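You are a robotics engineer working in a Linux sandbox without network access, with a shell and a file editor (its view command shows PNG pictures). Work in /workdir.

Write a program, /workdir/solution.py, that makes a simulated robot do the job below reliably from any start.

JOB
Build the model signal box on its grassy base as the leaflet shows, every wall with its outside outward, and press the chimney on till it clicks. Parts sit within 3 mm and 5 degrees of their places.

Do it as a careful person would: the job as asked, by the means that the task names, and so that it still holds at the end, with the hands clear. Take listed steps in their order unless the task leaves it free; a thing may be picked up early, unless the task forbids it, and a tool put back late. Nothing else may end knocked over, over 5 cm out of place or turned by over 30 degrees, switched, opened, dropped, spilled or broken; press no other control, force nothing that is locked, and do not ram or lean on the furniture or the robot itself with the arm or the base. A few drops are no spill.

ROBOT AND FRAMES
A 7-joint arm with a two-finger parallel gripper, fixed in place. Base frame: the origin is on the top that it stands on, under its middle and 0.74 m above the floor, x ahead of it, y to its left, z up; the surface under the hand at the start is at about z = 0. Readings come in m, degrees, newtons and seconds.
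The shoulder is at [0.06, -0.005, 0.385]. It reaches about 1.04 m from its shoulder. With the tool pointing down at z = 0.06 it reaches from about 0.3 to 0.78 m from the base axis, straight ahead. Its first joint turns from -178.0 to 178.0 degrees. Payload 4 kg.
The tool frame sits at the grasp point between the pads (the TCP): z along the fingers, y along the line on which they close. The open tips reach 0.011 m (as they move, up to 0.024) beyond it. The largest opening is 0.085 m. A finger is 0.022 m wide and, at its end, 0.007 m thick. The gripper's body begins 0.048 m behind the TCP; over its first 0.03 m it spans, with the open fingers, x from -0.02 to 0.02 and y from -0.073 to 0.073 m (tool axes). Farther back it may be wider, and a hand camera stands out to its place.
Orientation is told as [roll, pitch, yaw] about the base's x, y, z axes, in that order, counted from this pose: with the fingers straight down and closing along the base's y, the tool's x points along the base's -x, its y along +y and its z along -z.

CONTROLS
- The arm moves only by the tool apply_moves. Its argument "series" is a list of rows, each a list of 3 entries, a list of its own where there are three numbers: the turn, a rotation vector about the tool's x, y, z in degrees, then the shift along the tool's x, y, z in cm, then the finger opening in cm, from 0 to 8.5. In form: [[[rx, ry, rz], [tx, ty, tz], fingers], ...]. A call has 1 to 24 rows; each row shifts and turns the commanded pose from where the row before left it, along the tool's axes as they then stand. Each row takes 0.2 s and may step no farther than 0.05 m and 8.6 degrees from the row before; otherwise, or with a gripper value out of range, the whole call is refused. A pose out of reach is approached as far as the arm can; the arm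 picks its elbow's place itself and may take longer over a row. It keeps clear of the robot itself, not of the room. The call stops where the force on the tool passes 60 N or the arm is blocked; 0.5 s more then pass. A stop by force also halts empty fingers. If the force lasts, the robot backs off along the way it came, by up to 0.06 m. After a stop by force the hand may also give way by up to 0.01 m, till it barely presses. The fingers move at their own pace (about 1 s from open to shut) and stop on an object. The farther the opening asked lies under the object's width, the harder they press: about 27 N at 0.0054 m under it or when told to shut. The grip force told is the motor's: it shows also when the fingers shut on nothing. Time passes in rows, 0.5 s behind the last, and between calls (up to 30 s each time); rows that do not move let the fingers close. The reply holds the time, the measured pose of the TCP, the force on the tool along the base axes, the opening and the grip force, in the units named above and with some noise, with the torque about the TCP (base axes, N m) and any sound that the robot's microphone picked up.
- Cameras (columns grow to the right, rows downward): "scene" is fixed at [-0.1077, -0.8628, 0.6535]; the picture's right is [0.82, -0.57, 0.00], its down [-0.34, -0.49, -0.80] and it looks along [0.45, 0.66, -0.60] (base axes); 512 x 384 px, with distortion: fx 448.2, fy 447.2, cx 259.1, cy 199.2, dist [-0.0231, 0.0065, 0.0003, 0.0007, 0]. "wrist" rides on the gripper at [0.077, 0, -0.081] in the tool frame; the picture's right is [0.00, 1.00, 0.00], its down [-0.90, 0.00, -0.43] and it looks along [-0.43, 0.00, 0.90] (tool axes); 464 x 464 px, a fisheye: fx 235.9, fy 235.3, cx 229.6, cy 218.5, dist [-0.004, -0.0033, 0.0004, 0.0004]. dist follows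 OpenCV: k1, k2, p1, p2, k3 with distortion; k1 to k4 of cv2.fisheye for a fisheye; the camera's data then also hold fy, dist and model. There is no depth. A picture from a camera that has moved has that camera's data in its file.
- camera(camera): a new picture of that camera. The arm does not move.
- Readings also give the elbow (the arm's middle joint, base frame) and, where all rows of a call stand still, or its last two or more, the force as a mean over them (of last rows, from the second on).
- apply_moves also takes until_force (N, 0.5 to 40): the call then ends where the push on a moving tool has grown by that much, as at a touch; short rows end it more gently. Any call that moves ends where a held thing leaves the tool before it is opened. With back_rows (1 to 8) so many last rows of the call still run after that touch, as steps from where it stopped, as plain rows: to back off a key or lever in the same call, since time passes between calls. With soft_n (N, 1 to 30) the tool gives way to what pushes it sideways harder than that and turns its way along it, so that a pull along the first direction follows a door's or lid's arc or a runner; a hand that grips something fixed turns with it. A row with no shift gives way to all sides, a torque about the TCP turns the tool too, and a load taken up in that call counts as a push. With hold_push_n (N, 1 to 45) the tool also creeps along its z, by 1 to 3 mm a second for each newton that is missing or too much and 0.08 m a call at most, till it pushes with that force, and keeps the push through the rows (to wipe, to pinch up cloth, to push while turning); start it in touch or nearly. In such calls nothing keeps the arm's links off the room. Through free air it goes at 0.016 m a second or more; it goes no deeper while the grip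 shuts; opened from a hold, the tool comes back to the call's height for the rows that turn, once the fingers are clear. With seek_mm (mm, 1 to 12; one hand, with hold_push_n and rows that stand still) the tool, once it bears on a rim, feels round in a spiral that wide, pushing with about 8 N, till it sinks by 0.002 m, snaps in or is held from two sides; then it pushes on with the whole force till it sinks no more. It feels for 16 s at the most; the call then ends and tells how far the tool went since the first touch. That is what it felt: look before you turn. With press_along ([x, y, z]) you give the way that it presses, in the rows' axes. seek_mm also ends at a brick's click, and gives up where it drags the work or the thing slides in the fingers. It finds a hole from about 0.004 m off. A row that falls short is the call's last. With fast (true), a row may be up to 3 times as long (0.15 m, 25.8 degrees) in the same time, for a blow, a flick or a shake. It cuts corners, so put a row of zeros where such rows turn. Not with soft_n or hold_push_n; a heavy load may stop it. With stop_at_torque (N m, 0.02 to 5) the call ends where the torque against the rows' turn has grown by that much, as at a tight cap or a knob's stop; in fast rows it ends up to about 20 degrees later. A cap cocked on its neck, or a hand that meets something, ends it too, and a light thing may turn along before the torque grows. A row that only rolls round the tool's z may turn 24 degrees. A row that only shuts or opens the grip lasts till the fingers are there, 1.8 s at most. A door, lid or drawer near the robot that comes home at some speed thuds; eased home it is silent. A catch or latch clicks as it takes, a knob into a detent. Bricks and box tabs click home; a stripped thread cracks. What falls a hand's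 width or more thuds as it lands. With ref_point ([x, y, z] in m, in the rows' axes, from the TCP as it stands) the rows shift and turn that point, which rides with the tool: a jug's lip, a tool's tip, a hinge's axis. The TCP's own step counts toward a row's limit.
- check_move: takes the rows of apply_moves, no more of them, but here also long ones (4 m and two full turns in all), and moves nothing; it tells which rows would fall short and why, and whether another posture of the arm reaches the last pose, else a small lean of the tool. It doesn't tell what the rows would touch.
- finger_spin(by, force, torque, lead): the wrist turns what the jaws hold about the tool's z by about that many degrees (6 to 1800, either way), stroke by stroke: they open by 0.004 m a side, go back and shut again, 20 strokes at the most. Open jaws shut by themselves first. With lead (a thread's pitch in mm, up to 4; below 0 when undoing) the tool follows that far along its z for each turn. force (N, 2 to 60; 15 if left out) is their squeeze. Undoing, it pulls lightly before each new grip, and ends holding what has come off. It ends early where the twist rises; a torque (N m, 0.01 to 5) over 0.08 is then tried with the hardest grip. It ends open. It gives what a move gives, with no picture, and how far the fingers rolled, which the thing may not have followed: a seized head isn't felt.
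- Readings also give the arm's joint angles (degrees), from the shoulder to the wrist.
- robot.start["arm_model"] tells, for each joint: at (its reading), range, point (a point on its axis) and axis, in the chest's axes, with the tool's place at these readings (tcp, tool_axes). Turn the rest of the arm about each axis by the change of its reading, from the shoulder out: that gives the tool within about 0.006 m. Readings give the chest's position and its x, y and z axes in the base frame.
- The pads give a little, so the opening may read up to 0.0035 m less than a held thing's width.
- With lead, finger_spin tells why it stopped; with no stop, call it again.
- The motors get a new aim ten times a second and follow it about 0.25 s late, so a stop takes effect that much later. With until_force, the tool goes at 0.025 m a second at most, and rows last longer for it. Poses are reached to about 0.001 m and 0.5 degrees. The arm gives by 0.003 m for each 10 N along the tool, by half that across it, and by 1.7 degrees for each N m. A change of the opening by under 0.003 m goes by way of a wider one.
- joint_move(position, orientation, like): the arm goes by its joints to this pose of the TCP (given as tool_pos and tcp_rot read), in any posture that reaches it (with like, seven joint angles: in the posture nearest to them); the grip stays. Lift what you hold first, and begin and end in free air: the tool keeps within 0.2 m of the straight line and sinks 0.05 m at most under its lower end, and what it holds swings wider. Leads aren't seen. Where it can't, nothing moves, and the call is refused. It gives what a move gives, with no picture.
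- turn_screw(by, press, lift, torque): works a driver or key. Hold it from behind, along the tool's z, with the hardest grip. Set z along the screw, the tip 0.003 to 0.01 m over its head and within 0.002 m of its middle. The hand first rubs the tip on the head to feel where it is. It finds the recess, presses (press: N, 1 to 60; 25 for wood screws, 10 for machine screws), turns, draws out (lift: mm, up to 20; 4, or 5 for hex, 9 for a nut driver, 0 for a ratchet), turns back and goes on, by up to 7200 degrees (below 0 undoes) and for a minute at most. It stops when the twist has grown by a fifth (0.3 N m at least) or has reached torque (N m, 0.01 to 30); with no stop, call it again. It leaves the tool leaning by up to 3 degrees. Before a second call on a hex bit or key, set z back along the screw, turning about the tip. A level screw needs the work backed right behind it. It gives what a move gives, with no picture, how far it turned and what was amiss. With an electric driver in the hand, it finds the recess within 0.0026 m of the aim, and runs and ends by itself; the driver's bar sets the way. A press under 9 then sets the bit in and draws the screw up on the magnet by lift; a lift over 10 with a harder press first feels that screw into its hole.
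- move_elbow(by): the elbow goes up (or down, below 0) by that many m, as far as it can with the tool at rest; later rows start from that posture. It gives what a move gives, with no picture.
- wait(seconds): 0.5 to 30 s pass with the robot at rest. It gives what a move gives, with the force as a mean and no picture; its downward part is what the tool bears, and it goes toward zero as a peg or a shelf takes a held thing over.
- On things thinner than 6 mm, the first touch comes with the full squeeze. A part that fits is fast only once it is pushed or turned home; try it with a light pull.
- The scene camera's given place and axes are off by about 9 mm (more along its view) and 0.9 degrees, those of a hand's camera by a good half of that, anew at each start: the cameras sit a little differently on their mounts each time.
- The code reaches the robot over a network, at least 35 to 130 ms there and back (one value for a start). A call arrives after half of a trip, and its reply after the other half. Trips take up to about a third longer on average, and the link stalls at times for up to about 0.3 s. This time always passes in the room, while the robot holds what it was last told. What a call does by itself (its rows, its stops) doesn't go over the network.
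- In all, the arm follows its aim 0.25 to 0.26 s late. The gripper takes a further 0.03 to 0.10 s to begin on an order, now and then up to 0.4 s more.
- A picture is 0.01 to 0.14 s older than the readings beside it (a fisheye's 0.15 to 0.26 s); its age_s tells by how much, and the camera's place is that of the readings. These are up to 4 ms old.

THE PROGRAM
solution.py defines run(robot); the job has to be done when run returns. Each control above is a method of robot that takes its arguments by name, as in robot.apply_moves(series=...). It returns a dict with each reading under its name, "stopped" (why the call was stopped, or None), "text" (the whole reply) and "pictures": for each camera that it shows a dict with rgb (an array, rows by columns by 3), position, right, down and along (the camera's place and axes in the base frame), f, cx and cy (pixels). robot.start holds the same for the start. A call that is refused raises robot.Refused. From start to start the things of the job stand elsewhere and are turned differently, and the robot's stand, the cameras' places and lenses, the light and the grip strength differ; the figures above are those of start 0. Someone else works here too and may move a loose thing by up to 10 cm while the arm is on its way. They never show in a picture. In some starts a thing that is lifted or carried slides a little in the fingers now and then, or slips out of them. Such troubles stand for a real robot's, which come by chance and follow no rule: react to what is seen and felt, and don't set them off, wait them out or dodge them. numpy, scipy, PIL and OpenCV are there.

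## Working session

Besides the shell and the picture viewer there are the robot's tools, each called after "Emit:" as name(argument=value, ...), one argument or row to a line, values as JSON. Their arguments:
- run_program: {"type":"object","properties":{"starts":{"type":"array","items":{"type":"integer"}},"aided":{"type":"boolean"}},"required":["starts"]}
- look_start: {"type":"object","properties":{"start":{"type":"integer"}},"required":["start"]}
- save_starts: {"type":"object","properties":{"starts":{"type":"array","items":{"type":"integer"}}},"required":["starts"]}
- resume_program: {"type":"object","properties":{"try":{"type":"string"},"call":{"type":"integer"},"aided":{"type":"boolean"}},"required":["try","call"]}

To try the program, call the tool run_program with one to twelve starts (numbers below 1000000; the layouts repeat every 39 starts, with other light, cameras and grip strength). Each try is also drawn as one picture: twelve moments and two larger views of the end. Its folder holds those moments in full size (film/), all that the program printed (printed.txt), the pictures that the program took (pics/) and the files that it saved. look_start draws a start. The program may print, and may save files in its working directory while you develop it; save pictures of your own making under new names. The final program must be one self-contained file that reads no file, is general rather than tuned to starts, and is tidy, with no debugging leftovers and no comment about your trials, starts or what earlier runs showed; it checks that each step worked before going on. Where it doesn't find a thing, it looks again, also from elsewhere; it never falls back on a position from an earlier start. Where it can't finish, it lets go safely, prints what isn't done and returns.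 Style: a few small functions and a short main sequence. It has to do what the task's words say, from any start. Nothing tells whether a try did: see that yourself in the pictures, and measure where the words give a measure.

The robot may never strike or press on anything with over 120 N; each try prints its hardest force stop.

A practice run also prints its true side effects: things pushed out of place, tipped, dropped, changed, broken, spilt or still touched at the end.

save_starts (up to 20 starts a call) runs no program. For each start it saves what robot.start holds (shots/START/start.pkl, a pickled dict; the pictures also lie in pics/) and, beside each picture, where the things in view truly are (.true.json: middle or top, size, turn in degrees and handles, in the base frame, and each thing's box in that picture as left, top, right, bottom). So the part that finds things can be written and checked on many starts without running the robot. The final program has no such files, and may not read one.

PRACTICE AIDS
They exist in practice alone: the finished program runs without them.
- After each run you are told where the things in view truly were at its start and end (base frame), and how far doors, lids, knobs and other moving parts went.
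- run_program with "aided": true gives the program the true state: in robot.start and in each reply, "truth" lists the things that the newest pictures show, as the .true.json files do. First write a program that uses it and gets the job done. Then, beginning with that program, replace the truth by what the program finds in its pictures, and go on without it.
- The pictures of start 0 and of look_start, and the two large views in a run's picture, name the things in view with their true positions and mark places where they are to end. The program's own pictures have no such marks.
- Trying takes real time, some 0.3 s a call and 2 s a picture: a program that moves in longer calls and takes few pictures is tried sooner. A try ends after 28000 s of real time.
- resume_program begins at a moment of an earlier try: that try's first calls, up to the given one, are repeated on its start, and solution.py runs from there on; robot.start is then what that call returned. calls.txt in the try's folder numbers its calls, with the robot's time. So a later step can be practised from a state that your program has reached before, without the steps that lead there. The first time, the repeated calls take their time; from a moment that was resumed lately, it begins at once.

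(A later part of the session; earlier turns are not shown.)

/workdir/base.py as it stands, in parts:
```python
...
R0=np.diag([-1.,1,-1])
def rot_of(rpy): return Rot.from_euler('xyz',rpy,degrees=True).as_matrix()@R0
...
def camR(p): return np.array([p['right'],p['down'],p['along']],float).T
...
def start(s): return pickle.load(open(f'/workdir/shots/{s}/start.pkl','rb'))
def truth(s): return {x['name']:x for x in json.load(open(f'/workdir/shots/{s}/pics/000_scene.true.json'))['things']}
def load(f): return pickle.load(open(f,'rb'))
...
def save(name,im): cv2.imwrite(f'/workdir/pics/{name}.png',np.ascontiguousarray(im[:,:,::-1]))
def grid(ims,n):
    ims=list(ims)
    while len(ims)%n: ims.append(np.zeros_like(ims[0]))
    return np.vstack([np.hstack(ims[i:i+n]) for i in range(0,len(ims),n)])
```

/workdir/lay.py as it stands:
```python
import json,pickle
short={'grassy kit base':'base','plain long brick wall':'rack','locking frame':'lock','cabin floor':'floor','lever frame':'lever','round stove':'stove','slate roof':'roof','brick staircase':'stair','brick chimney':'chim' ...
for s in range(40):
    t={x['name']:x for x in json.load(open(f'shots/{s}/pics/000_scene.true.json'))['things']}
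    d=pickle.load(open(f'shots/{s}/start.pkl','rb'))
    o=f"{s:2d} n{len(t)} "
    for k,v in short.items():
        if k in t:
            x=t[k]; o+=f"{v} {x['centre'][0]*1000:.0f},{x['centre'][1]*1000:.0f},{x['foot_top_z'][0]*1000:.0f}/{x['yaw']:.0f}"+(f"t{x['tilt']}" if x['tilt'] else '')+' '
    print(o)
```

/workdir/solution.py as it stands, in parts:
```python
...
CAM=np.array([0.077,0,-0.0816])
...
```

View /workdir/pics/a.png

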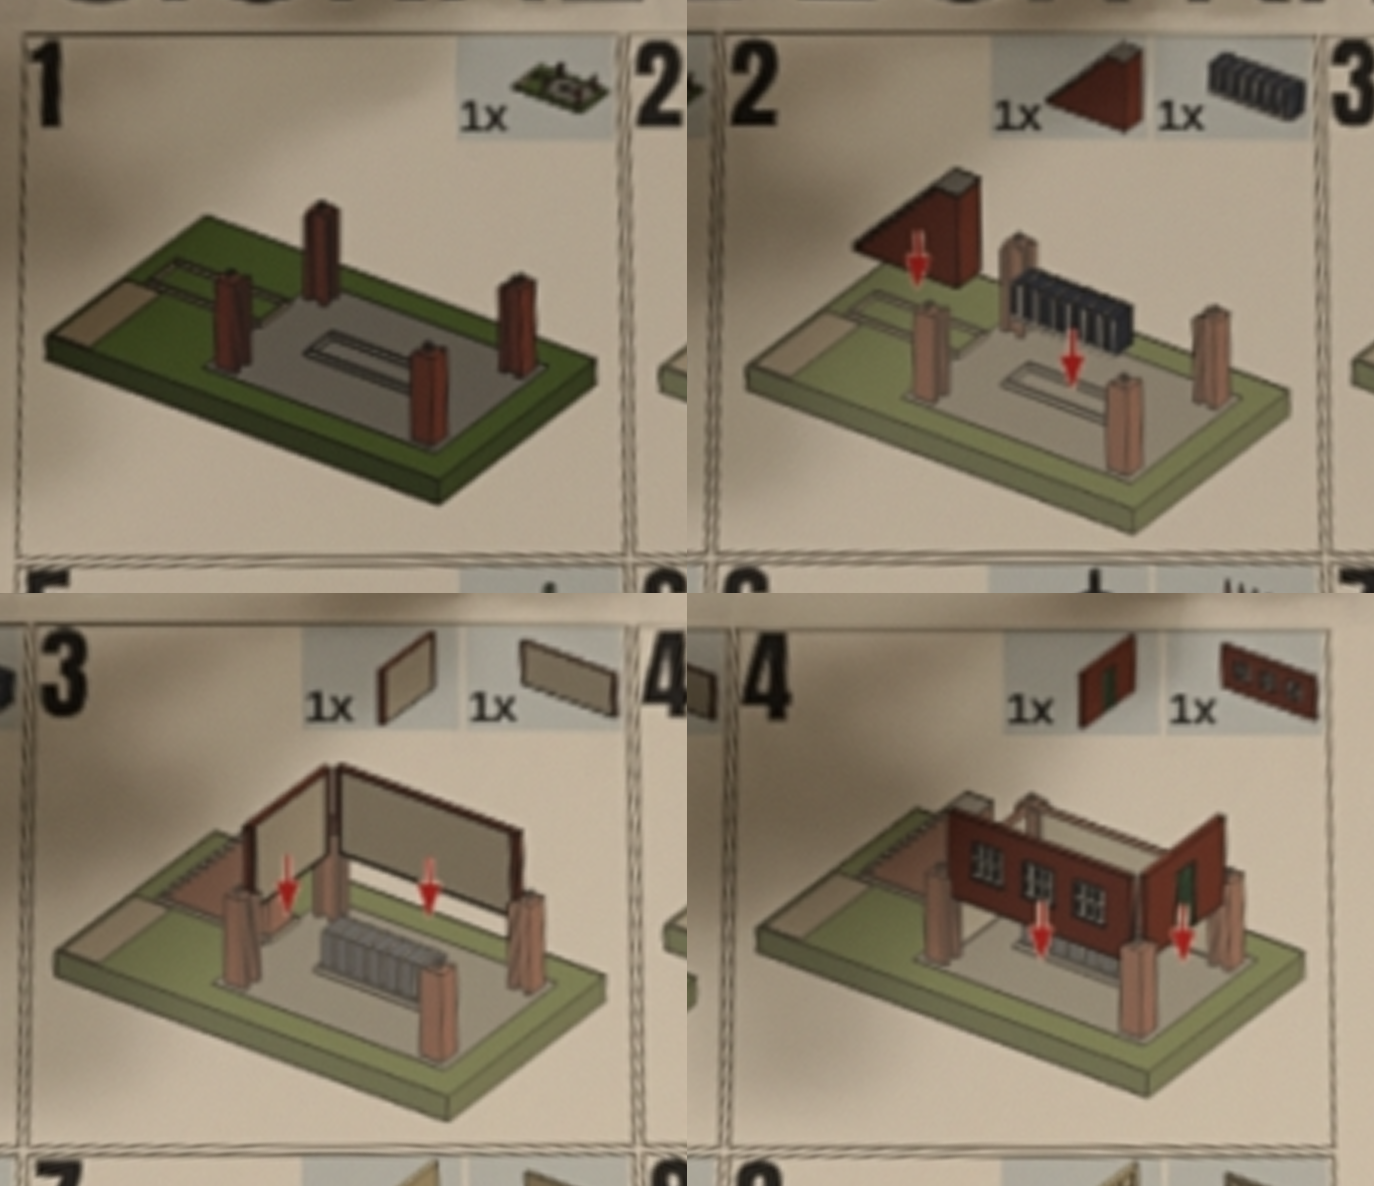

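View /workdir/pics/b.png

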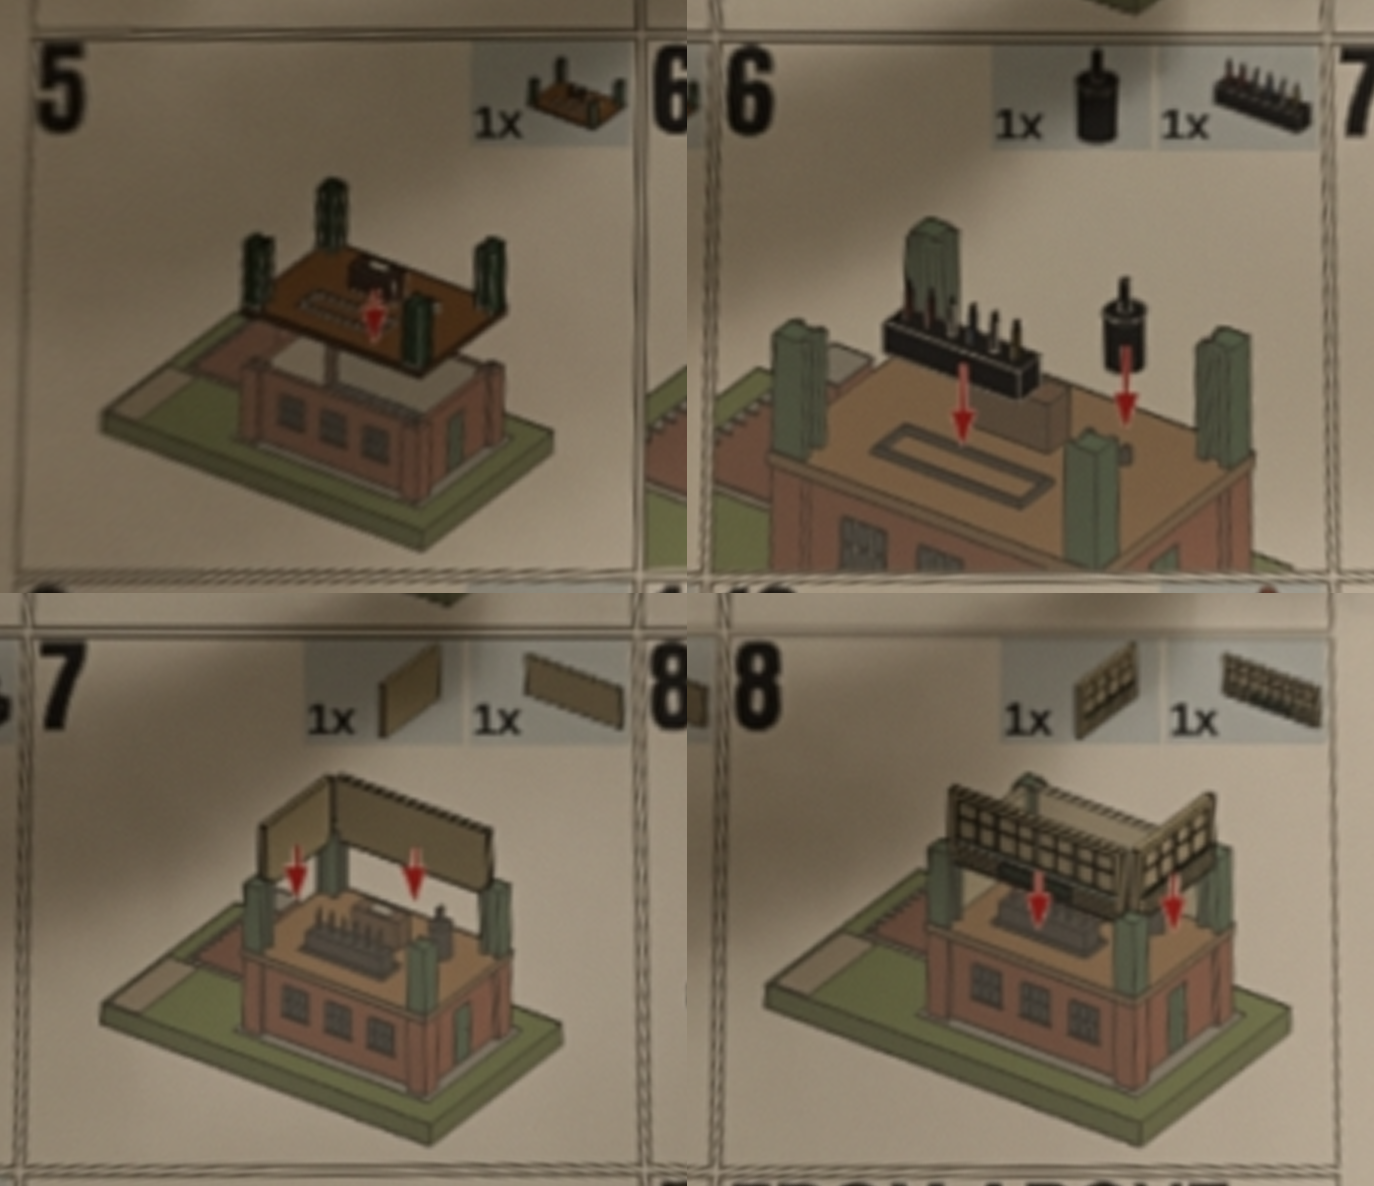

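View /workdir/pics/c.png

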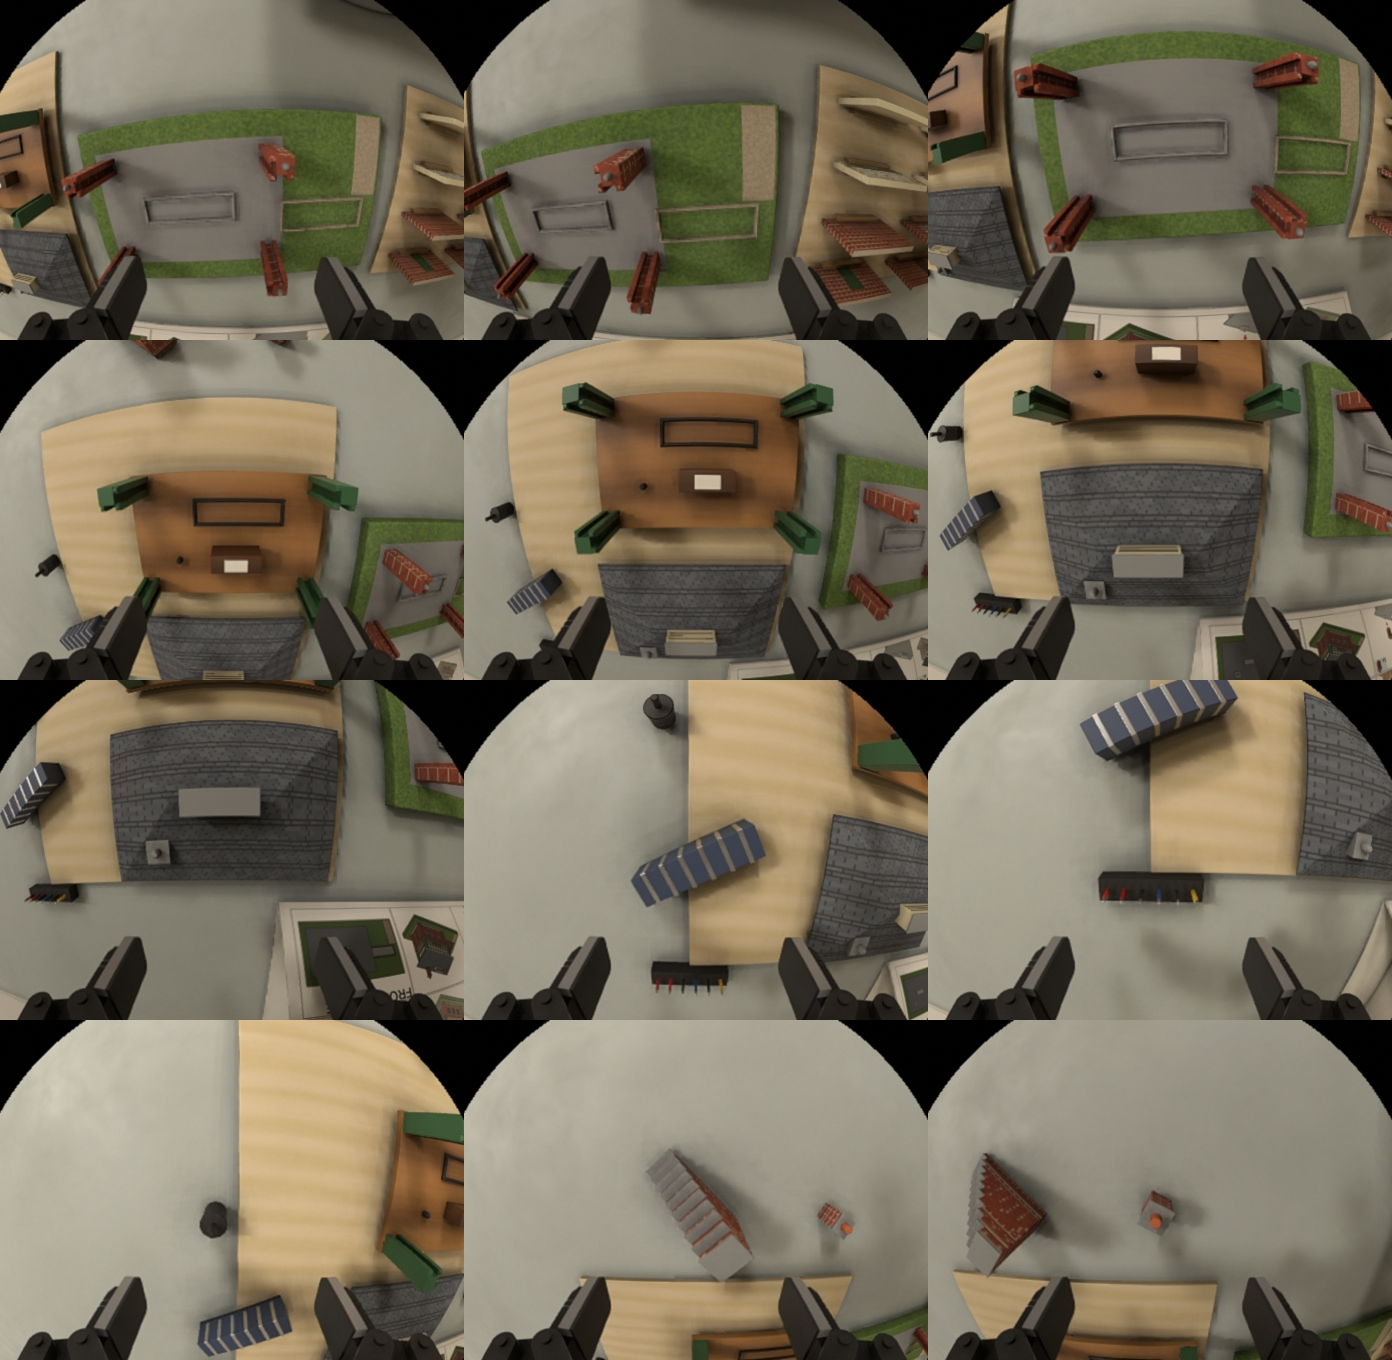

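```bash
cd /workdir
python3 -c "
from base import *
W=['windowed long brick wall','plain long brick wall','plain short brick wall','brick door wall','long glazed wall','long boarded wall','boarded door wall','short glazed wall']
for s in range(39):
    t=truth(s); c=np.mean([t[w]['centre'] for w in W],0); y=t[W[0]]['yaw']; R=Rot.from_euler('z',y,degrees=True).as_matrix()
    print(s,c[:2].round(3),[ (tuple(int(round(v)) for v in (R.T@(np.array(t[w]['centre'])-c)*1000)[:2]),int(t[w]['yaw']-y)) for w in W]) if s%6==0 or any(t[w]['yaw']!=y or t[w]['tilt'] for w in W) else None
    o=[tuple(np.round((R.T@(np.array(t[w]['centre'])-c))[:2]/[0.068,0.026]).astype(int)) for w in W]
    if s==0:o0=o
    if o!=o0: print('DIFF',s)
print({(k,tuple(v['size'])) for s in range(39) for k,v in truth(s).items()}.__len__())
ims=[start(s)['pictures']['wrist']['rgb'][:330] for s in (1,2,3,8,9,11,12,15,16,18,24,26)]
save('a',grid([cv2.resize(i[::-1,::-1],None,fx=0.8,fy=0.8,interpolation=cv2.INTER_AREA) for i in ims],4))
"
```

```text
0 [0.285 0.168] [((-68, 26), 0), ((-68, 78), 0), ((68, 26), 0), ((68, 78), 0), ((-68, -78), 0), ((-68, -26), 0), ((68, -78), 0), ((68, -26), 0)]
6 [0.283 0.166] [((-68, 26), 0), ((-68, 78), 0), ((68, 26), 0), ((68, 78), 0), ((-68, -77), 0), ((-68, -26), 0), ((68, -78), 0), ((68, -26), 0)]
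12 [0.285 0.218] [((-68, 26), 0), ((-68, 78), 0), ((68, 26), 0), ((68, 78), 0), ((-68, -78), 0), ((-68, -26), 0), ((68, -78), 0), ((68, -26), 0)]
18 [0.285 0.268] [((-68, 26), 0), ((-68, 78), 0), ((68, 26), 0), ((68, 78), 0), ((-68, -78), 0), ((-68, -26), 0), ((68, -78), 0), ((68, -26), 0)]
24 [0.285 0.168] [((-68, 26), 0), ((-68, 78), 0), ((68, 26), 0), ((68, 78), 0), ((-68, -78), 0), ((-68, -26), 0), ((68, -78), 0), ((68, -26), 0)]
30 [0.285 0.168] [((-68, 26), 0), ((-68, 78), 0), ((68, 26), 0), ((68, 78), 0), ((-68, -78), 0), ((-68, -26), 0), ((68, -78), 0), ((68, -26), 0)]Traceback (most recent call last):
  File "<string>", line 5, in <module>
    t=truth(s); c=np.mean([t[w]['centre'] for w in W],0); y=t[W[0]]['yaw']; R=Rot.from_euler('z',y,degrees=True).as_matrix()
                           ~^^^
KeyError: 'long glazed wall'
```

View /workdir/pics/a.png

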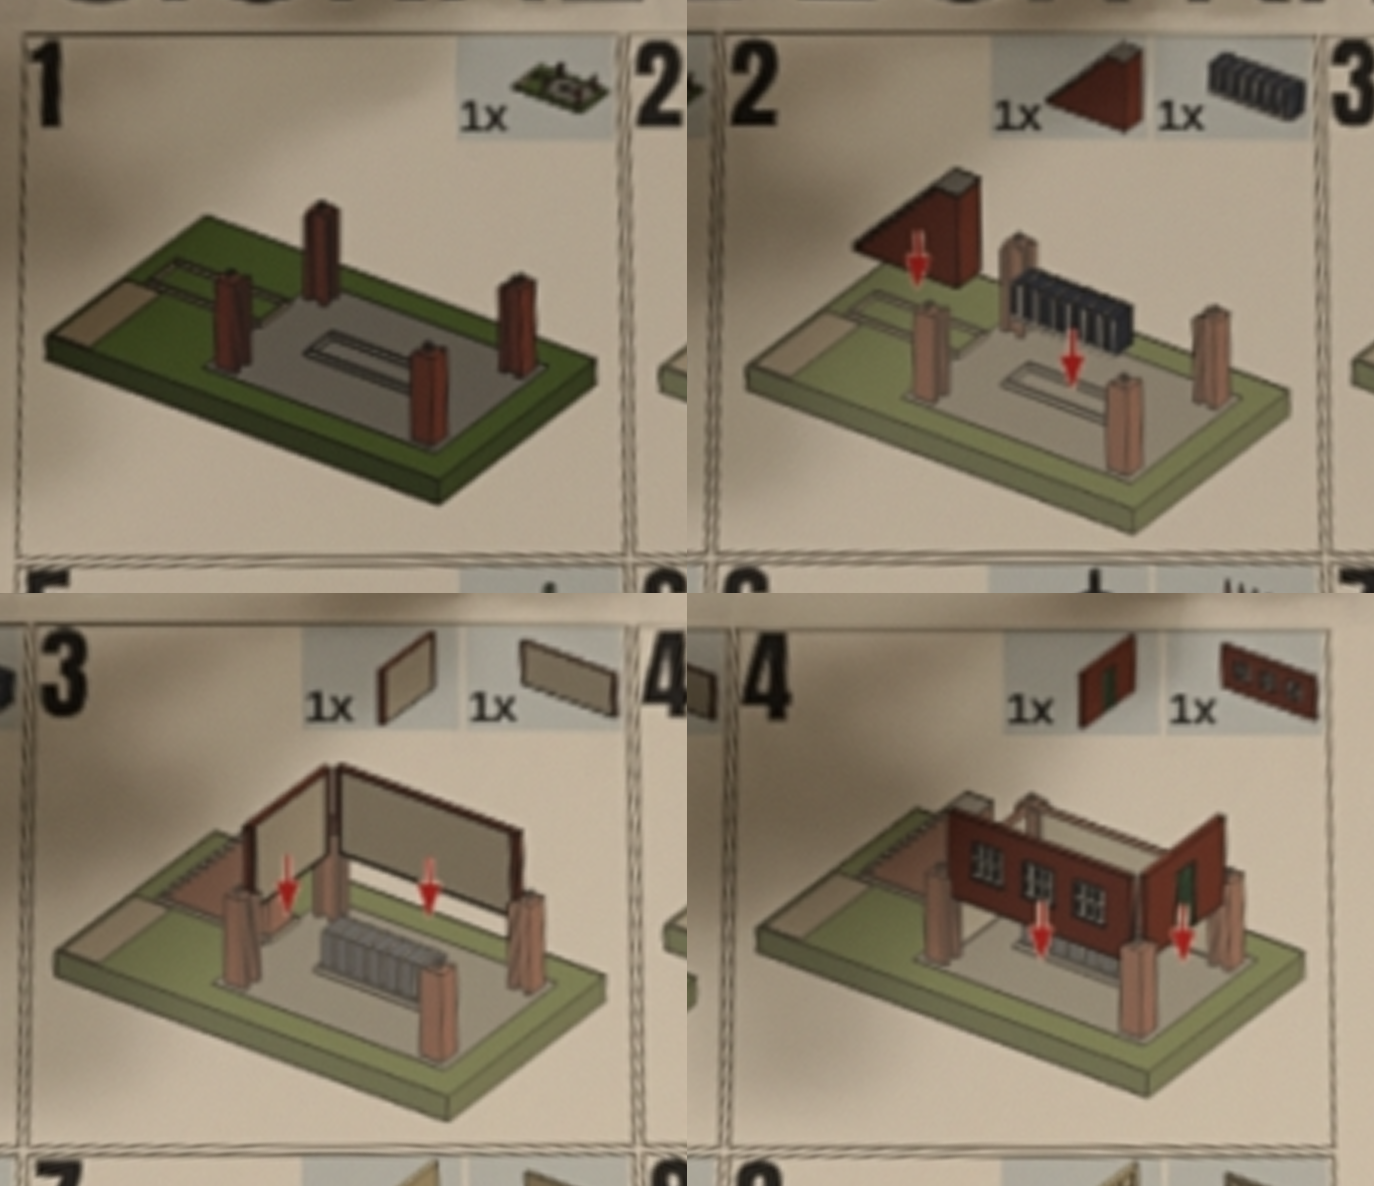

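```bash
cd /workdir; python3 -c "
from base import *
t0=truth(0)
for s in range(40):
    t=truth(s)
    if set(t)!=set(t0) or any(t[k]['size']!=t0[k]['size'] for k in t):
        print(s,set(t0)-set(t),[(k,t[k]) for k in t if k not in t0 or t[k]['size']!=t0[k]['size']])
W=['windowed long brick wall','plain long brick wall','plain short brick wall','brick door wall','long glazed wall','long boarded wall','boarded door wall','short glazed wall']
for s in range(30,39):
    t=truth(s); print(s,[(t[w]['centre'][:2],t[w]['yaw']) for w in t if 'wall' in w])
ims=[start(s)['pictures']['wrist']['rgb'][:330] for s in (1,2,3,8,9,11,12,15,16,18,24,26)]
save('a',grid([cv2.resize(i[::-1,::-1],None,fx=0.8,fy=0.8,interpolation=cv2.INTER_AREA) for i in ims],4))
"
```

```text
31 {'long glazed wall'} [('signal box leaflet', {'name': 'signal box leaflet', 'centre': [0.57, 0.08, 0.133], 'size': [0.42, 0.193, 0.265], 'yaw': -90.0, 'tilt': 0, 'foot_top_z': [0.0, 0.265], 'box': [248, 48, 425, 226]})]
30 [([0.311, 0.236], -90.0), ([0.363, 0.236], -90.0), ([0.311, 0.1], -90.0), ([0.363, 0.1], -90.0), ([0.207, 0.236], -90.0), ([0.259, 0.236], -90.0), ([0.207, 0.1], -90.0), ([0.259, 0.1], -90.0)]
31 [([0.311, 0.436], -90.0), ([0.363, 0.436], -90.0), ([0.311, 0.3], -90.0), ([0.363, 0.3], -90.0), ([0.259, 0.436], -90.0), ([0.207, 0.3], -90.0), ([0.259, 0.3], -90.0)]
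32 [([0.311, 0.186], -90.0), ([0.363, 0.186], -90.0), ([0.311, 0.05], -90.0), ([0.363, 0.05], -90.0), ([0.207, 0.186], -90.0), ([0.259, 0.186], -90.0), ([0.207, 0.05], -90.0), ([0.259, 0.05], -90.0)]
33 [([0.311, 0.436], -90.0), ([0.363, 0.436], -90.0), ([0.311, 0.3], -90.0), ([0.363, 0.3], -90.0), ([0.207, 0.436], -90.0), ([0.259, 0.436], -90.0), ([0.207, 0.3], -90.0), ([0.259, 0.3], -90.0)]
34 [([0.311, 0.186], -90.0), ([0.363, 0.186], -90.0), ([0.311, 0.05], -90.0), ([0.363, 0.05], -90.0), ([0.207, 0.186], -90.0), ([0.259, 0.186], -90.0), ([0.207, 0.05], -90.0), ([0.259, 0.05], -90.0)]
35 [([0.311, 0.186], -90.0), ([0.363, 0.186], -90.0), ([0.311, 0.05], -90.0), ([0.363, 0.05], -90.0), ([0.207, 0.186], -90.0), ([0.259, 0.186], -90.0), ([0.207, 0.05], -90.0), ([0.259, 0.05], -90.0)]
36 [([0.297, 0.278], -85.0), ([0.349, 0.283], -85.0), ([0.31, 0.142], -85.0), ([0.362, 0.147], -85.0), ([0.194, 0.268], -85.0), ([0.245, 0.273], -85.0), ([0.207, 0.132], -85.0), ([0.258, 0.137], -85.0)]
37 [([0.311, 0.236], -90.0), ([0.363, 0.236], -90.0), ([0.311, 0.1], -90.0), ([0.363, 0.1], -90.0), ([0.207, 0.236], -90.0), ([0.259, 0.236], -90.0), ([0.207, 0.1], -90.0), ([0.259, 0.1], -90.0)]
38 [([0.311, 0.236], -90.0), ([0.363, 0.236], -90.0), ([0.311, 0.1], -90.0), ([0.363, 0.1], -90.0), ([0.207, 0.236], -90.0), ([0.259, 0.236], -90.0), ([0.207, 0.1], -90.0), ([0.259, 0.1], -90.0)]
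```

View /workdir/pics/a.png

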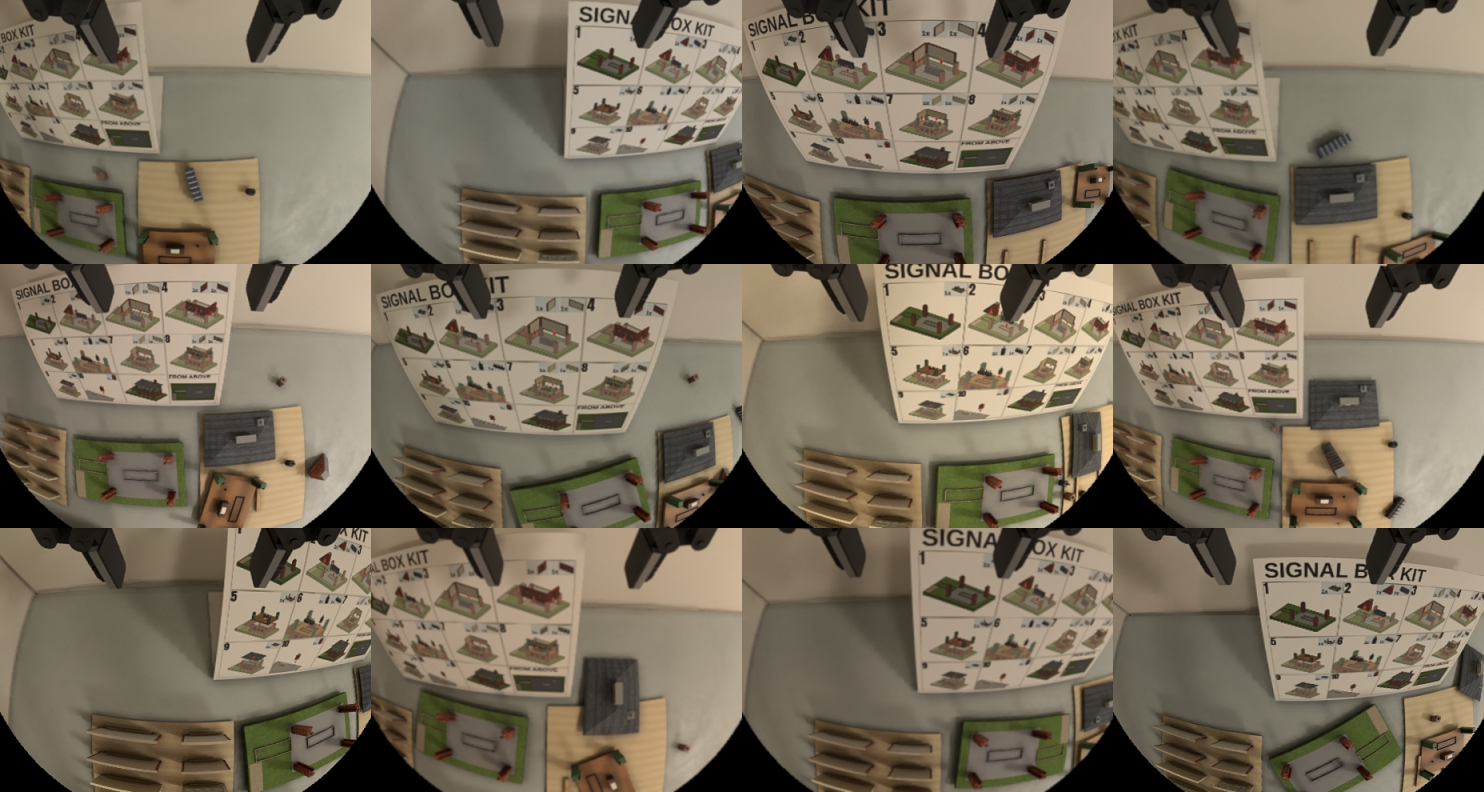

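```bash
cd /workdir
cat > arm.py <<'E'
import time
SH=np.array([0.06,0,0.385]); CAM=np.array([0.077,0,-0.0816])
def rz(a): return Rot.from_euler('z',a,degrees=True).as_matrix()
def tool(yaw,tilt=0): return rz(yaw)@R0@Rot.from_euler('y',tilt,degrees=True).as_matrix()
def split(p,R):
    z=R[:,2]; ax=np.cross([0,0,-1.],z); n=np.linalg.norm(ax); sw=ax/(n+1e-12)*np.arctan2(n,-z[2])
    Y=Rot.from_rotvec(-sw).as_matrix()@R@R0; W=p-0.3095*z-SH; az=np.arctan2(W[1],W[0])
    return np.array([az,np.hypot(W[0],W[1]),W[2],(np.arctan2(Y[1,0],Y[0,0])-az)%(2*np.pi),sw[0],sw[1]])
def join(q):
    R=Rot.from_rotvec([q[4],q[5],0]).as_matrix()@rz(np.degrees(q[3]+q[0]))@R0
    return SH+[q[1]*np.cos(q[0]),q[1]*np.sin(q[0]),q[2]]+0.3095*R[:,2],R
class Arm:
    def __init__(s,robot):
        s.r=robot; s.last=robot.start
        s.p=np.array(s.last['tool_pos']); s.R=rot_of(s.last['tcp_rot']); s.w=min(8.5,s.last['gripper_width']*100)
    def now(s): return np.array(s.last['tool_pos']),rot_of(s.last['tcp_rot'])
    def path(s,poses,hold=0,**kw):
        rows=[]
        for p,R in poses:
            rows.append([list(np.degrees(Rot.from_matrix(s.R.T@R).as_rotvec())),list(s.R.T@(p-s.p)*100),s.w]); s.p,s.R=p,R
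        rows+=[[[0,0,0],[0,0,0],s.w]]*hold
        for i in range(0,len(rows),24):
            s.last=s.r.apply_moves(series=rows[i:i+24],**kw)
            if s.last['stopped']: print('STOP',s.last['stopped']); break
        p,R=s.now(); s.e=(p-s.p)*1000; s.er=np.degrees(Rot.from_matrix(R@s.R.T).as_rotvec())
        if s.last['stopped'] or np.abs(s.e).max()>4 or np.abs(s.er).max()>2:
            print('SHORT',s.p,s.e,s.er,s.last['text']); s.p,s.R=p,R
    def line(s,p,R=None,step=0.045,hold=0,**kw):
        R=s.R if R is None else R; p=np.array(p,float)
        rv=Rot.from_matrix(s.R.T@R).as_rotvec(); d=p-s.p
        n=max(1,int(np.ceil(max(np.linalg.norm(d)/step,np.degrees(np.linalg.norm(rv))/8))))
        s.path([(s.p+d*i/n,s.R@Rot.from_rotvec(rv*i/n).as_matrix()) for i in range(1,n+1)],hold,**kw)
    def swing(s,p,R,hold=1):
        a,b=split(s.p,s.R),split(np.array(p,float),R)
        for n in range(1,200):
            P=[join(a+(b-a)*i/n) for i in range(n+1)]
            if all(np.linalg.norm(u[0]-v[0])<0.048 and Rot.from_matrix(u[1].T@v[1]).magnitude()<np.radians(8.4) for u,v in zip(P,P[1:])): break
        s.path(P[1:],hold)
    def pic(s,name,cam='wrist'):
        r=s.r.camera(camera=cam); p=dict(r['pictures'][cam]); p['tool_pos']=s.last['tool_pos']; p['tcp_rot']=s.last['tcp_rot']; p['truth']=r.get('truth'); p['width']=s.last['gripper_width']; p['joints']=s.last['joint angles']; p['cmd']=(s.p,s.R)
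        pickle.dump(p,open(f'{name}.pkl','wb')); return p
E
cat base.py arm.py > solution.py; cat >> solution.py <<'E'
def run(robot):
    t0=time.time()
    a=Arm(robot)
    a.swing([0.33,-0.25,0.2],tool(90),hold=0); print(a.e.round(2),a.er.round(2))
    for i in range(4):
        a.path([],1); print('hold',a.e.round(2),a.er.round(2))
    for d in ([.3,0,0],[.3,0,0],[-.3,0,0],[-.3,0,0],[0,.3,0],[0,-.3,0],[0,0,.3],[0,0,-.3]):
        a.line(a.p+np.array(d)/1000); print(d,a.e.round(2),a.er.round(2))
    print('t',time.time()-t0)
    k=0
    def orbit(name,c,ztop,views):
        nonlocal k
        for yaw,tilt,back in views:
            R=tool(yaw,tilt); d=R@np.array([-np.sin(np.radians(back)),0,np.cos(np.radians(back))])
            # camera ray d through c, with the tips 2.5 cm over ztop
            off=-R@CAM; tip=(off+R@[0,0,0.011])[2]-0.011*abs(R[2,0])
            t=(ztop+0.022-tip-c[2])/-d[2]; p=np.array(c)-d*t+off
            if np.linalg.norm(p-0.3095*R[:,2]-SH)<0.255: print('skip',name,yaw,tilt); continue
            if np.linalg.norm(p-a.p)>0.17 or p[2]<0.1: a.line([*a.p[:2],max(0.125,a.p[2])]); a.swing([*p[:2],max(0.125,p[2])],R,0); a.line(p,hold=2)
            else: a.swing(p,R,2)
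            a.pic(f'{name}{k}'); print(name,k,a.e.round(1),a.er.round(1),a.last['joint angles']); k+=1
    orbit('base',[0.3,-0.15,0.02],0.08,[(30,0,25),(90,0,25),(140,0,15),(180,0,10),(230,0,15),(270,0,25),(270,-20,20),(180,-25,15),(90,-20,20)])
    orbit('bstair',[0.31,-0.04,0.02],0.08,[(90,0,20),(90,20,20),(180,-25,10),(270,-20,10)])
    orbit('floor',[0.252,-0.37,0.02],0.07,[(270,0,25),(180,0,25),(180,-25,15),(90,0,25),(90,-25,15),(0,0,25),(0,20,25)])
    orbit('roof',[0.393,-0.375,0.02],0.07,[(0,0,20),(90,0,20),(90,25,25),(180,0,20),(180,-25,20)])
    print('t',time.time()-t0)
    orbit('lever',[0.463,-0.545,0.014],0.035,[(180,0,30),(180,30,30),(90,0,30),(0,0,30),(0,-25,25)])
    orbit('lock',[0.367,-0.54,0.02],0.04,[(25,0,35),(25,-25,25),(115,0,35),(115,20,35),(205,20,35)])
    orbit('stove',[0.281,-0.56,0.02],0.04,[(180,0,35),(90,30,35),(0,0,35),(0,-25,25)])
    orbit('stair',[0.071,-0.441,0.03],0.062,[(-47,30,30),(43,0,30),(43,-25,25),(133,20,30),(223,0,30)])
    orbit('chim',[0.084,-0.331,0.018],0.05,[(151,20,30),(61,20,30),(61,-10,10),(-29,0,30)])
    a.line([*a.p[:2],0.25]); a.swing([0.3,0.2,0.25],tool(200))
    orbit('rack',[0.285,0.168,0.03],0.07,[(180,0,20),(180,-20,20),(270,0,20),(90,0,20)])
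    orbit('rack',[0.285,0.236,0.03],0.07,[(90,0,20),(0,-10,35)])
    print('t',time.time()-t0)
E
```

```text
(no output)
```

Emit:
run_program(
  starts=[0],
)

```text
start 0: the program ran to its end; ended at 214 s after 165 calls; force stops 0; side effects: none; picture: runs/007_start0/film.png
truly, at the start (base frame, m): grassy kit base middle [0.302, -0.117, 0.04], turned -86.0 degrees; windowed long brick wall middle [0.311, 0.236, 0.034], turned -90.0 degrees; plain long brick wall middle [0.363, 0.236, 0.034], turned -90.0 degrees; plain short brick wall middle [0.311, 0.1, 0.034], turned -90.0 degrees; brick door wall middle [0.363, 0.1, 0.034], turned -90.0 degrees; long glazed wall middle [0.207, 0.236, 0.031], turned -90.0 degrees; long boarded wall middle [0.259, 0.236, 0.031], turned -90.0 degrees; boarded door wall middle [0.207, 0.1, 0.031], turned -90.0 degrees; short glazed wall middle [0.259, 0.1, 0.031], turned -90.0 degrees; locking frame middle [0.367, -0.54, 0.019], turned -65.0 degrees; cabin floor middle [0.252, -0.37, 0.041], turned -90.0 degrees; lever frame middle [0.463, -0.545, 0.014], turned 89.0 degrees; round stove middle [0.281, -0.56, 0.018], turned -138.0 degrees; slate roof middle [0.393, -0.375, 0.03], turned -90.0 degrees; brick staircase middle [0.071, -0.441, 0.031], turned 43.0 degrees; brick chimney middle [0.084, -0.331, 0.018], turned 61.0 degrees
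truly, at the end (base frame, m): grassy kit base middle [0.302, -0.117, 0.04], turned -86.0 degrees; windowed long brick wall middle [0.311, 0.236, 0.034], turned -90.0 degrees; plain long brick wall middle [0.363, 0.236, 0.034], turned -90.0 degrees; plain short brick wall middle [0.311, 0.1, 0.034], turned -90.0 degrees; brick door wall middle [0.363, 0.1, 0.034], turned -90.0 degrees; long glazed wall middle [0.207, 0.236, 0.031], turned -90.0 degrees; long boarded wall middle [0.259, 0.236, 0.031], turned -90.0 degrees; boarded door wall middle [0.207, 0.1, 0.031], turned -90.0 degrees; short glazed wall middle [0.259, 0.1, 0.031], turned -90.0 degrees; locking frame middle [0.367, -0.54, 0.019], turned -65.0 degrees; cabin floor middle [0.252, -0.37, 0.041], turned -90.0 degrees; lever frame middle [0.463, -0.545, 0.014], turned 89.0 degrees; round stove middle [0.281, -0.56, 0.018], turned -138.0 degrees; slate roof middle [0.393, -0.375, 0.03], turned -90.0 degrees; brick staircase middle [0.071, -0.441, 0.031], turned 43.0 degrees; brick chimney middle [0.084, -0.331, 0.018], turned 61.0 degrees
5713758468628
lever 22 [-1.4 -1.3 -1.5] [0.2 0.1 0.1] [-57.1, 72.2, -10.7, 44.8, 11.3, 63.9, 48.9]
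lever 23 [-1.9 -0.1 -1.5] [ 0.  -0.   0.1] [-83.3, 68.5, -31.2, 73.3, 0.4, 31.9, 73.0]
lever 24 [-0.9  0.1 -1.5] [ 0.1 -0.2 -0. ] [-50.1, 71.3, 11.1, 46.2, -12.0, 63.3, -30.8]
lever 25 [-1.7 -0.1 -1.8] [0.  0.1 0. ] [-44.7, 72.4, 27.4, 47.3, -28.8, 65.4, -113.5]
lever 26 [-1.2 -0.6 -0.8] [ 0.1 -0.  -0.1] [-61.2, 63.8, 7.4, 70.5, -44.7, 43.4, -83.6]
lock 27 [-1.2  0.3 -1.2] [-0.1  0.  -0.2] [-52.6, 63.5, 20.5, 66.8, -22.8, 53.3, -79.1]
lock 28 [-0.4 -0.8 -0.6] [0.  0.1 0.1] [-71.5, 65.9, 4.9, 63.6, -34.2, 59.7, -61.3]
lock 29 [-1.  -0.3 -1.6] [ 0.1  0.  -0.2] [-59.9, 65.1, 2.0, 60.1, -2.2, 55.0, -3.3]
lock 30 [-1.2 -0.2 -1.5] [ 0.3 -0.1 -0. ] [-58.1, 54.4, 2.7, 92.5, -1.8, 13.3, -4.0]
lock 31 [-1.6 -0.1 -1.3] [-0.  -0.1 -0.1] [-86.8, 70.7, -38.2, 64.5, 19.7, 53.6, 84.1]
stove 32 [-0.6  0.6 -1.5] [ 0.   0.2 -0.1] [-76.9, 63.7, -20.9, 68.6, 24.2, 51.9, 51.7]
stove 33 [-1.6  0.6 -1.1] [0.3 0.  0.3] [-48.2, 54.3, 19.5, 106.0, -2.2, -4.2, -31.3]
stove 34 [-1.5  0.2 -1.7] [ 0.   0.1 -0.3] [-56.3, 62.3, 28.0, 73.6, -31.9, 51.8, -89.0]
stove 35 [-1.4  0.2 -1.7] [-0.2 -0.  -0.1] [-76.6, 59.8, 10.4, 80.9, -49.0, 47.3, -61.7]
stair 36 [-0.5  0.4 -1.8] [ 0.2 -0.1 -0.2] [-55.0, 68.2, 45.8, 75.4, -24.4, 74.7, -128.6]
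stair 37 [-1.4  0.2 -1.7] [ 0.2  0.1 -0.2] [-83.1, 45.5, 9.6, 106.9, -14.1, 28.9, -34.8]
stair 38 [-0.8 -0.4 -2.7] [-0.1 -0.1  0.1] [-102.5, 57.1, -2.7, 82.0, -14.0, 62.1, -27.3]
stair 39 [-0.8  0.2 -1.8] [-0.  -0.3 -0. ] [-119.3, 46.4, -24.4, 122.8, 16.0, 2.2, 40.7]
stair 40 [-1.3  1.  -1.7] [ 0.3 -0.2 -0.1] [-110.6, 50.9, -34.2, 107.8, 46.8, 36.5, 89.6]
chim 41 [-0.7  1.  -2. ] [-0.  -0.  -0.2] [-124.6, 47.1, -23.8, 137.0, 24.0, -5.9, 55.2]
skip chim 61 20
chim 42 [-0.   1.  -0.4] [ 0.2 -0.1 -0.1] [-86.2, 42.0, 1.5, 127.0, -18.2, 20.7, -14.1]
chim 43 [-0.5  1.2 -2.3] [-0.  -0.1  0. ] [-73.9, 42.2, 18.2, 130.4, -54.3, 15.0, -68.0]
rack 44 [-0.8 -0.  -1.2] [-0.1  0.1  0. ] [38.0, 36.0, -1.6, 140.7, 16.1, 3.6, -55.4]
rack 45 [-0.9  0.6 -1.4] [ 0.  -0.2  0.3] [11.4, 44.8, -21.4, 120.1, 9.4, 35.1, -37.5]
rack 46 [-1.4  0.3 -1.7] [ 0.2 -0.  -0.1] [25.7, 36.8, -9.7, 140.1, 59.0, 6.6, -2.4]
rack 47 [-1.  -0.1 -1.6] [ 0.2 -0.1  0.1] [44.6, 36.5, 6.4, 136.1, -27.8, 8.4, -101.8]
rack 48 [-1.5  1.  -1.4] [ 0.1 -0.1  0.2] [58.4, 38.5, 13.1, 127.4, -29.5, 16.7, -109.5]
rack 49 [-0.6  0.6 -0.8] [-0.1  0.  -0.1] [68.5, 36.6, 7.1, 140.8, 109.0, 5.0, 8.1]
t 178.82250499725342
```

```bash
cd /workdir; head -38 runs/007_start0/printed.txt; ls runs/007_start0/*.pkl | wc -l
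cat > ba.py <<'E'
from base import *
import glob,re
from scipy.optimize import least_squares
fs=sorted(glob.glob('runs/007_start0/*.pkl'),key=lambda f:int(re.findall(r'(\d+)\.pkl',f)[0]))
P=[load(f) for f in fs]
for p in P[:6]:
    R=rot_of(p['tcp_rot']); print((R.T@(p['position']-p['tool_pos'])*1000).round(2),(R.T@camR(p)).round(4).ravel(),p['age_s'])
print(np.mean([rot_of(p['tcp_rot']).T@(p['position']-p['tool_pos'])*1000 for p in P],0),np.std([rot_of(p['tcp_rot']).T@(p['position']-p['tool_pos'])*1000 for p in P],0))
print(np.mean([rot_of(p['tcp_rot']).T@camR(p) for p in P],0))
save('a',grid([p['rgb'][:340] for p in P[:12]],4))
E
python3 ba.py
```

```text
[-0.4 -0.1 -0.7] [0.2 0.1 0. ]
hold [ 0.1  0.1 -0.5] [0.2 0.1 0.1]
hold [ 0.1  0.1 -0.5] [0.2 0.1 0.1]
hold [ 0.1  0.1 -0.5] [0.2 0.1 0.1]
hold [ 0.1  0.1 -0.5] [0.2 0.1 0.1]
[0.3, 0, 0] [-0.2  0.1 -0.5] [0.2 0.1 0.1]
[0.3, 0, 0] [-0.5  0.1 -0.5] [0.2 0.1 0.1]
[-0.3, 0, 0] [-0.2  0.1 -0.5] [0.2 0.1 0.1]
[-0.3, 0, 0] [ 0.1  0.1 -0.5] [0.2 0.1 0.1]
[0, 0.3, 0] [ 0.1 -0.2 -0.5] [0.2 0.1 0.1]
[0, -0.3, 0] [ 0.1  0.1 -0.5] [0.2 0.1 0.1]
[0, 0, 0.3] [ 0.   0.1 -0.2] [0.2 0.  0.1]
[0, 0, -0.3] [ 0.   0.2 -0. ] [0.2 0.1 0.1]
t 7.995134592056274
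base 0 [-0.4 -0.5 -1.1] [-0.   0.1  0. ] [-23.0, 34.5, 13.4, 138.0, -42.1, 11.1, -74.4]
base 1 [-0.6 -0.1 -0.6] [-0.1  0.2 -0. ] [-29.3, 34.2, 4.8, 137.0, -15.6, 9.3, -41.4]
base 2 [-0.4  0.4 -1.1] [ 0.1  0.1 -0.1] [-32.1, 33.6, -1.0, 142.6, 7.1, 3.9, -15.9]
skip base 180 0
base 3 [-0.2 -0.5 -0.9] [-0.1  0.1 -0.1] [-51.9, 35.9, -18.0, 137.2, 52.7, 13.3, 35.0]
base 4 [-0.3 -0.2 -0.9] [ 0.   0.2 -0.1] [-51.9, 38.1, -27.6, 136.8, 63.3, 18.7, 57.4]
skip base 270 -20
base 5 [-0.6 -0.1 -1.1] [-0.1 -0.1  0.1] [-30.3, 45.0, -12.5, 113.6, 23.0, 48.6, 0.3]
base 6 [-0.1 -0.4  0. ] [ 0.   0.1 -0.1] [-55.4, 40.7, -8.2, 121.8, -14.1, 33.8, -28.8]
skip bstair 90 0
bstair 7 [ 0.2 -1.  -0.4] [-0.   0.  -0.1] [45.8, 40.0, 30.7, 140.2, -2.3, 11.1, -107.9]
bstair 8 [-0.3  0.1 -1.1] [ 0.3  0.  -0.1] [-20.6, 44.5, -19.7, 120.2, 21.1, 44.8, -15.6]
bstair 9 [-1.   0.2 -0.8] [ 0.2 -0.2 -0.2] [1.4, 38.0, -12.9, 142.6, 81.7, 27.7, -3.8]
floor 10 [-1.5  0.2 -1.1] [-0.1 -0.2 -0.2] [-86.5, 48.7, -35.1, 111.9, 48.6, 35.0, 108.6]
floor 11 [-0.2 -0.1 -1.3] [0.2 0.  0.1] [-72.5, 43.6, -14.0, 111.9, 21.2, 27.1, 43.4]
floor 12 [-0.3 -0.6 -0.9] [-0.1  0.  -0.2] [-49.7, 50.6, -1.4, 97.0, 25.1, 52.2, 29.6]
floor 13 [-0.3 -1.7 -0.5] [-0.1 -0.1  0. ] [-58.2, 42.2, 6.8, 112.6, -10.8, 25.6, -17.0]
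floor 14 [-0.9 -1.  -0.2] [ 0.  -0.3 -0. ] [-71.4, 54.4, -3.2, 86.6, -7.1, 62.7, -16.4]
floor 15 [-0.6 -0.3 -0.3] [ 0.1  0.2 -0.1] [-46.9, 43.8, 23.0, 113.0, -32.6, 29.8, -87.2]
floor 16 [-1.2 -0.6 -1. ] [-0.   0.   0.1] [-24.7, 55.2, 39.7, 98.3, -20.9, 48.8, -110.3]
roof 17 [-1.  -0.   0.3] [-0.  -0.1 -0.1] [-29.6, 51.8, 29.2, 93.6, -33.8, 43.6, -105.5]
roof 18 [-0.7 -0.3 -0.5] [ 0.   0.2 -0.3] [-43.7, 47.3, 5.6, 98.0, -6.9, 35.2, -37.2]
roof 19 [-0.7 -1.1 -1.2] [ 0.   0.1 -0.2] [-11.4, 47.7, 30.2, 118.0, -4.2, 5.4, -55.8]
roof 20 [-1. -1. -1.] [ 0.  -0.3  0. ] [-63.8, 50.0, -21.6, 97.1, 26.9, 37.9, 27.8]
50
[ 76.95  -0.23 -81.77] [-6.000e-04 -9.035e-01 -4.287e-01  1.000e+00 -5.000e-04 -1.000e-04
 -1.000e-04 -4.287e-01  9.035e-01] 0.162
[ 77.14   0.39 -81.76] [-9.000e-04 -9.033e-01 -4.290e-01  1.000e+00 -9.000e-04 -2.000e-04
 -2.000e-04 -4.290e-01  9.033e-01] 0.184
[ 76.91   0.22 -81.73] [-6.000e-04 -9.025e-01 -4.307e-01  1.000e+00 -9.000e-04  6.000e-04
 -9.000e-04 -4.307e-01  9.025e-01] 0.175
[ 76.87  -0.14 -81.93] [-1.600e-03 -9.022e-01 -4.313e-01  1.000e+00 -1.600e-03 -2.000e-04
 -4.000e-04 -4.313e-01  9.022e-01] 0.162
[ 76.8   -0.22 -81.8 ] [-3.000e-04 -9.026e-01 -4.306e-01  1.000e+00  2.000e-04 -8.000e-04
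  9.000e-04 -4.306e-01  9.026e-01] 0.172
[ 76.91   0.22 -81.56] [-1.100e-03 -9.021e-01 -4.316e-01  1.000e+00 -1.200e-03 -0.000e+00
 -4.000e-04 -4.316e-01  9.021e-01] 0.166
[ 7.69224990e+01  3.25312233e-02 -8.16118259e+01] [0.20033607 0.20698445 0.14555291]
[[-5.74635924e-04 -9.02813979e-01 -4.30039224e-01]
 [ 1.00000383e+00 -5.95912119e-04 -6.69131144e-05]
 [-1.93274555e-04 -4.30051902e-01  9.02810698e-01]]
```

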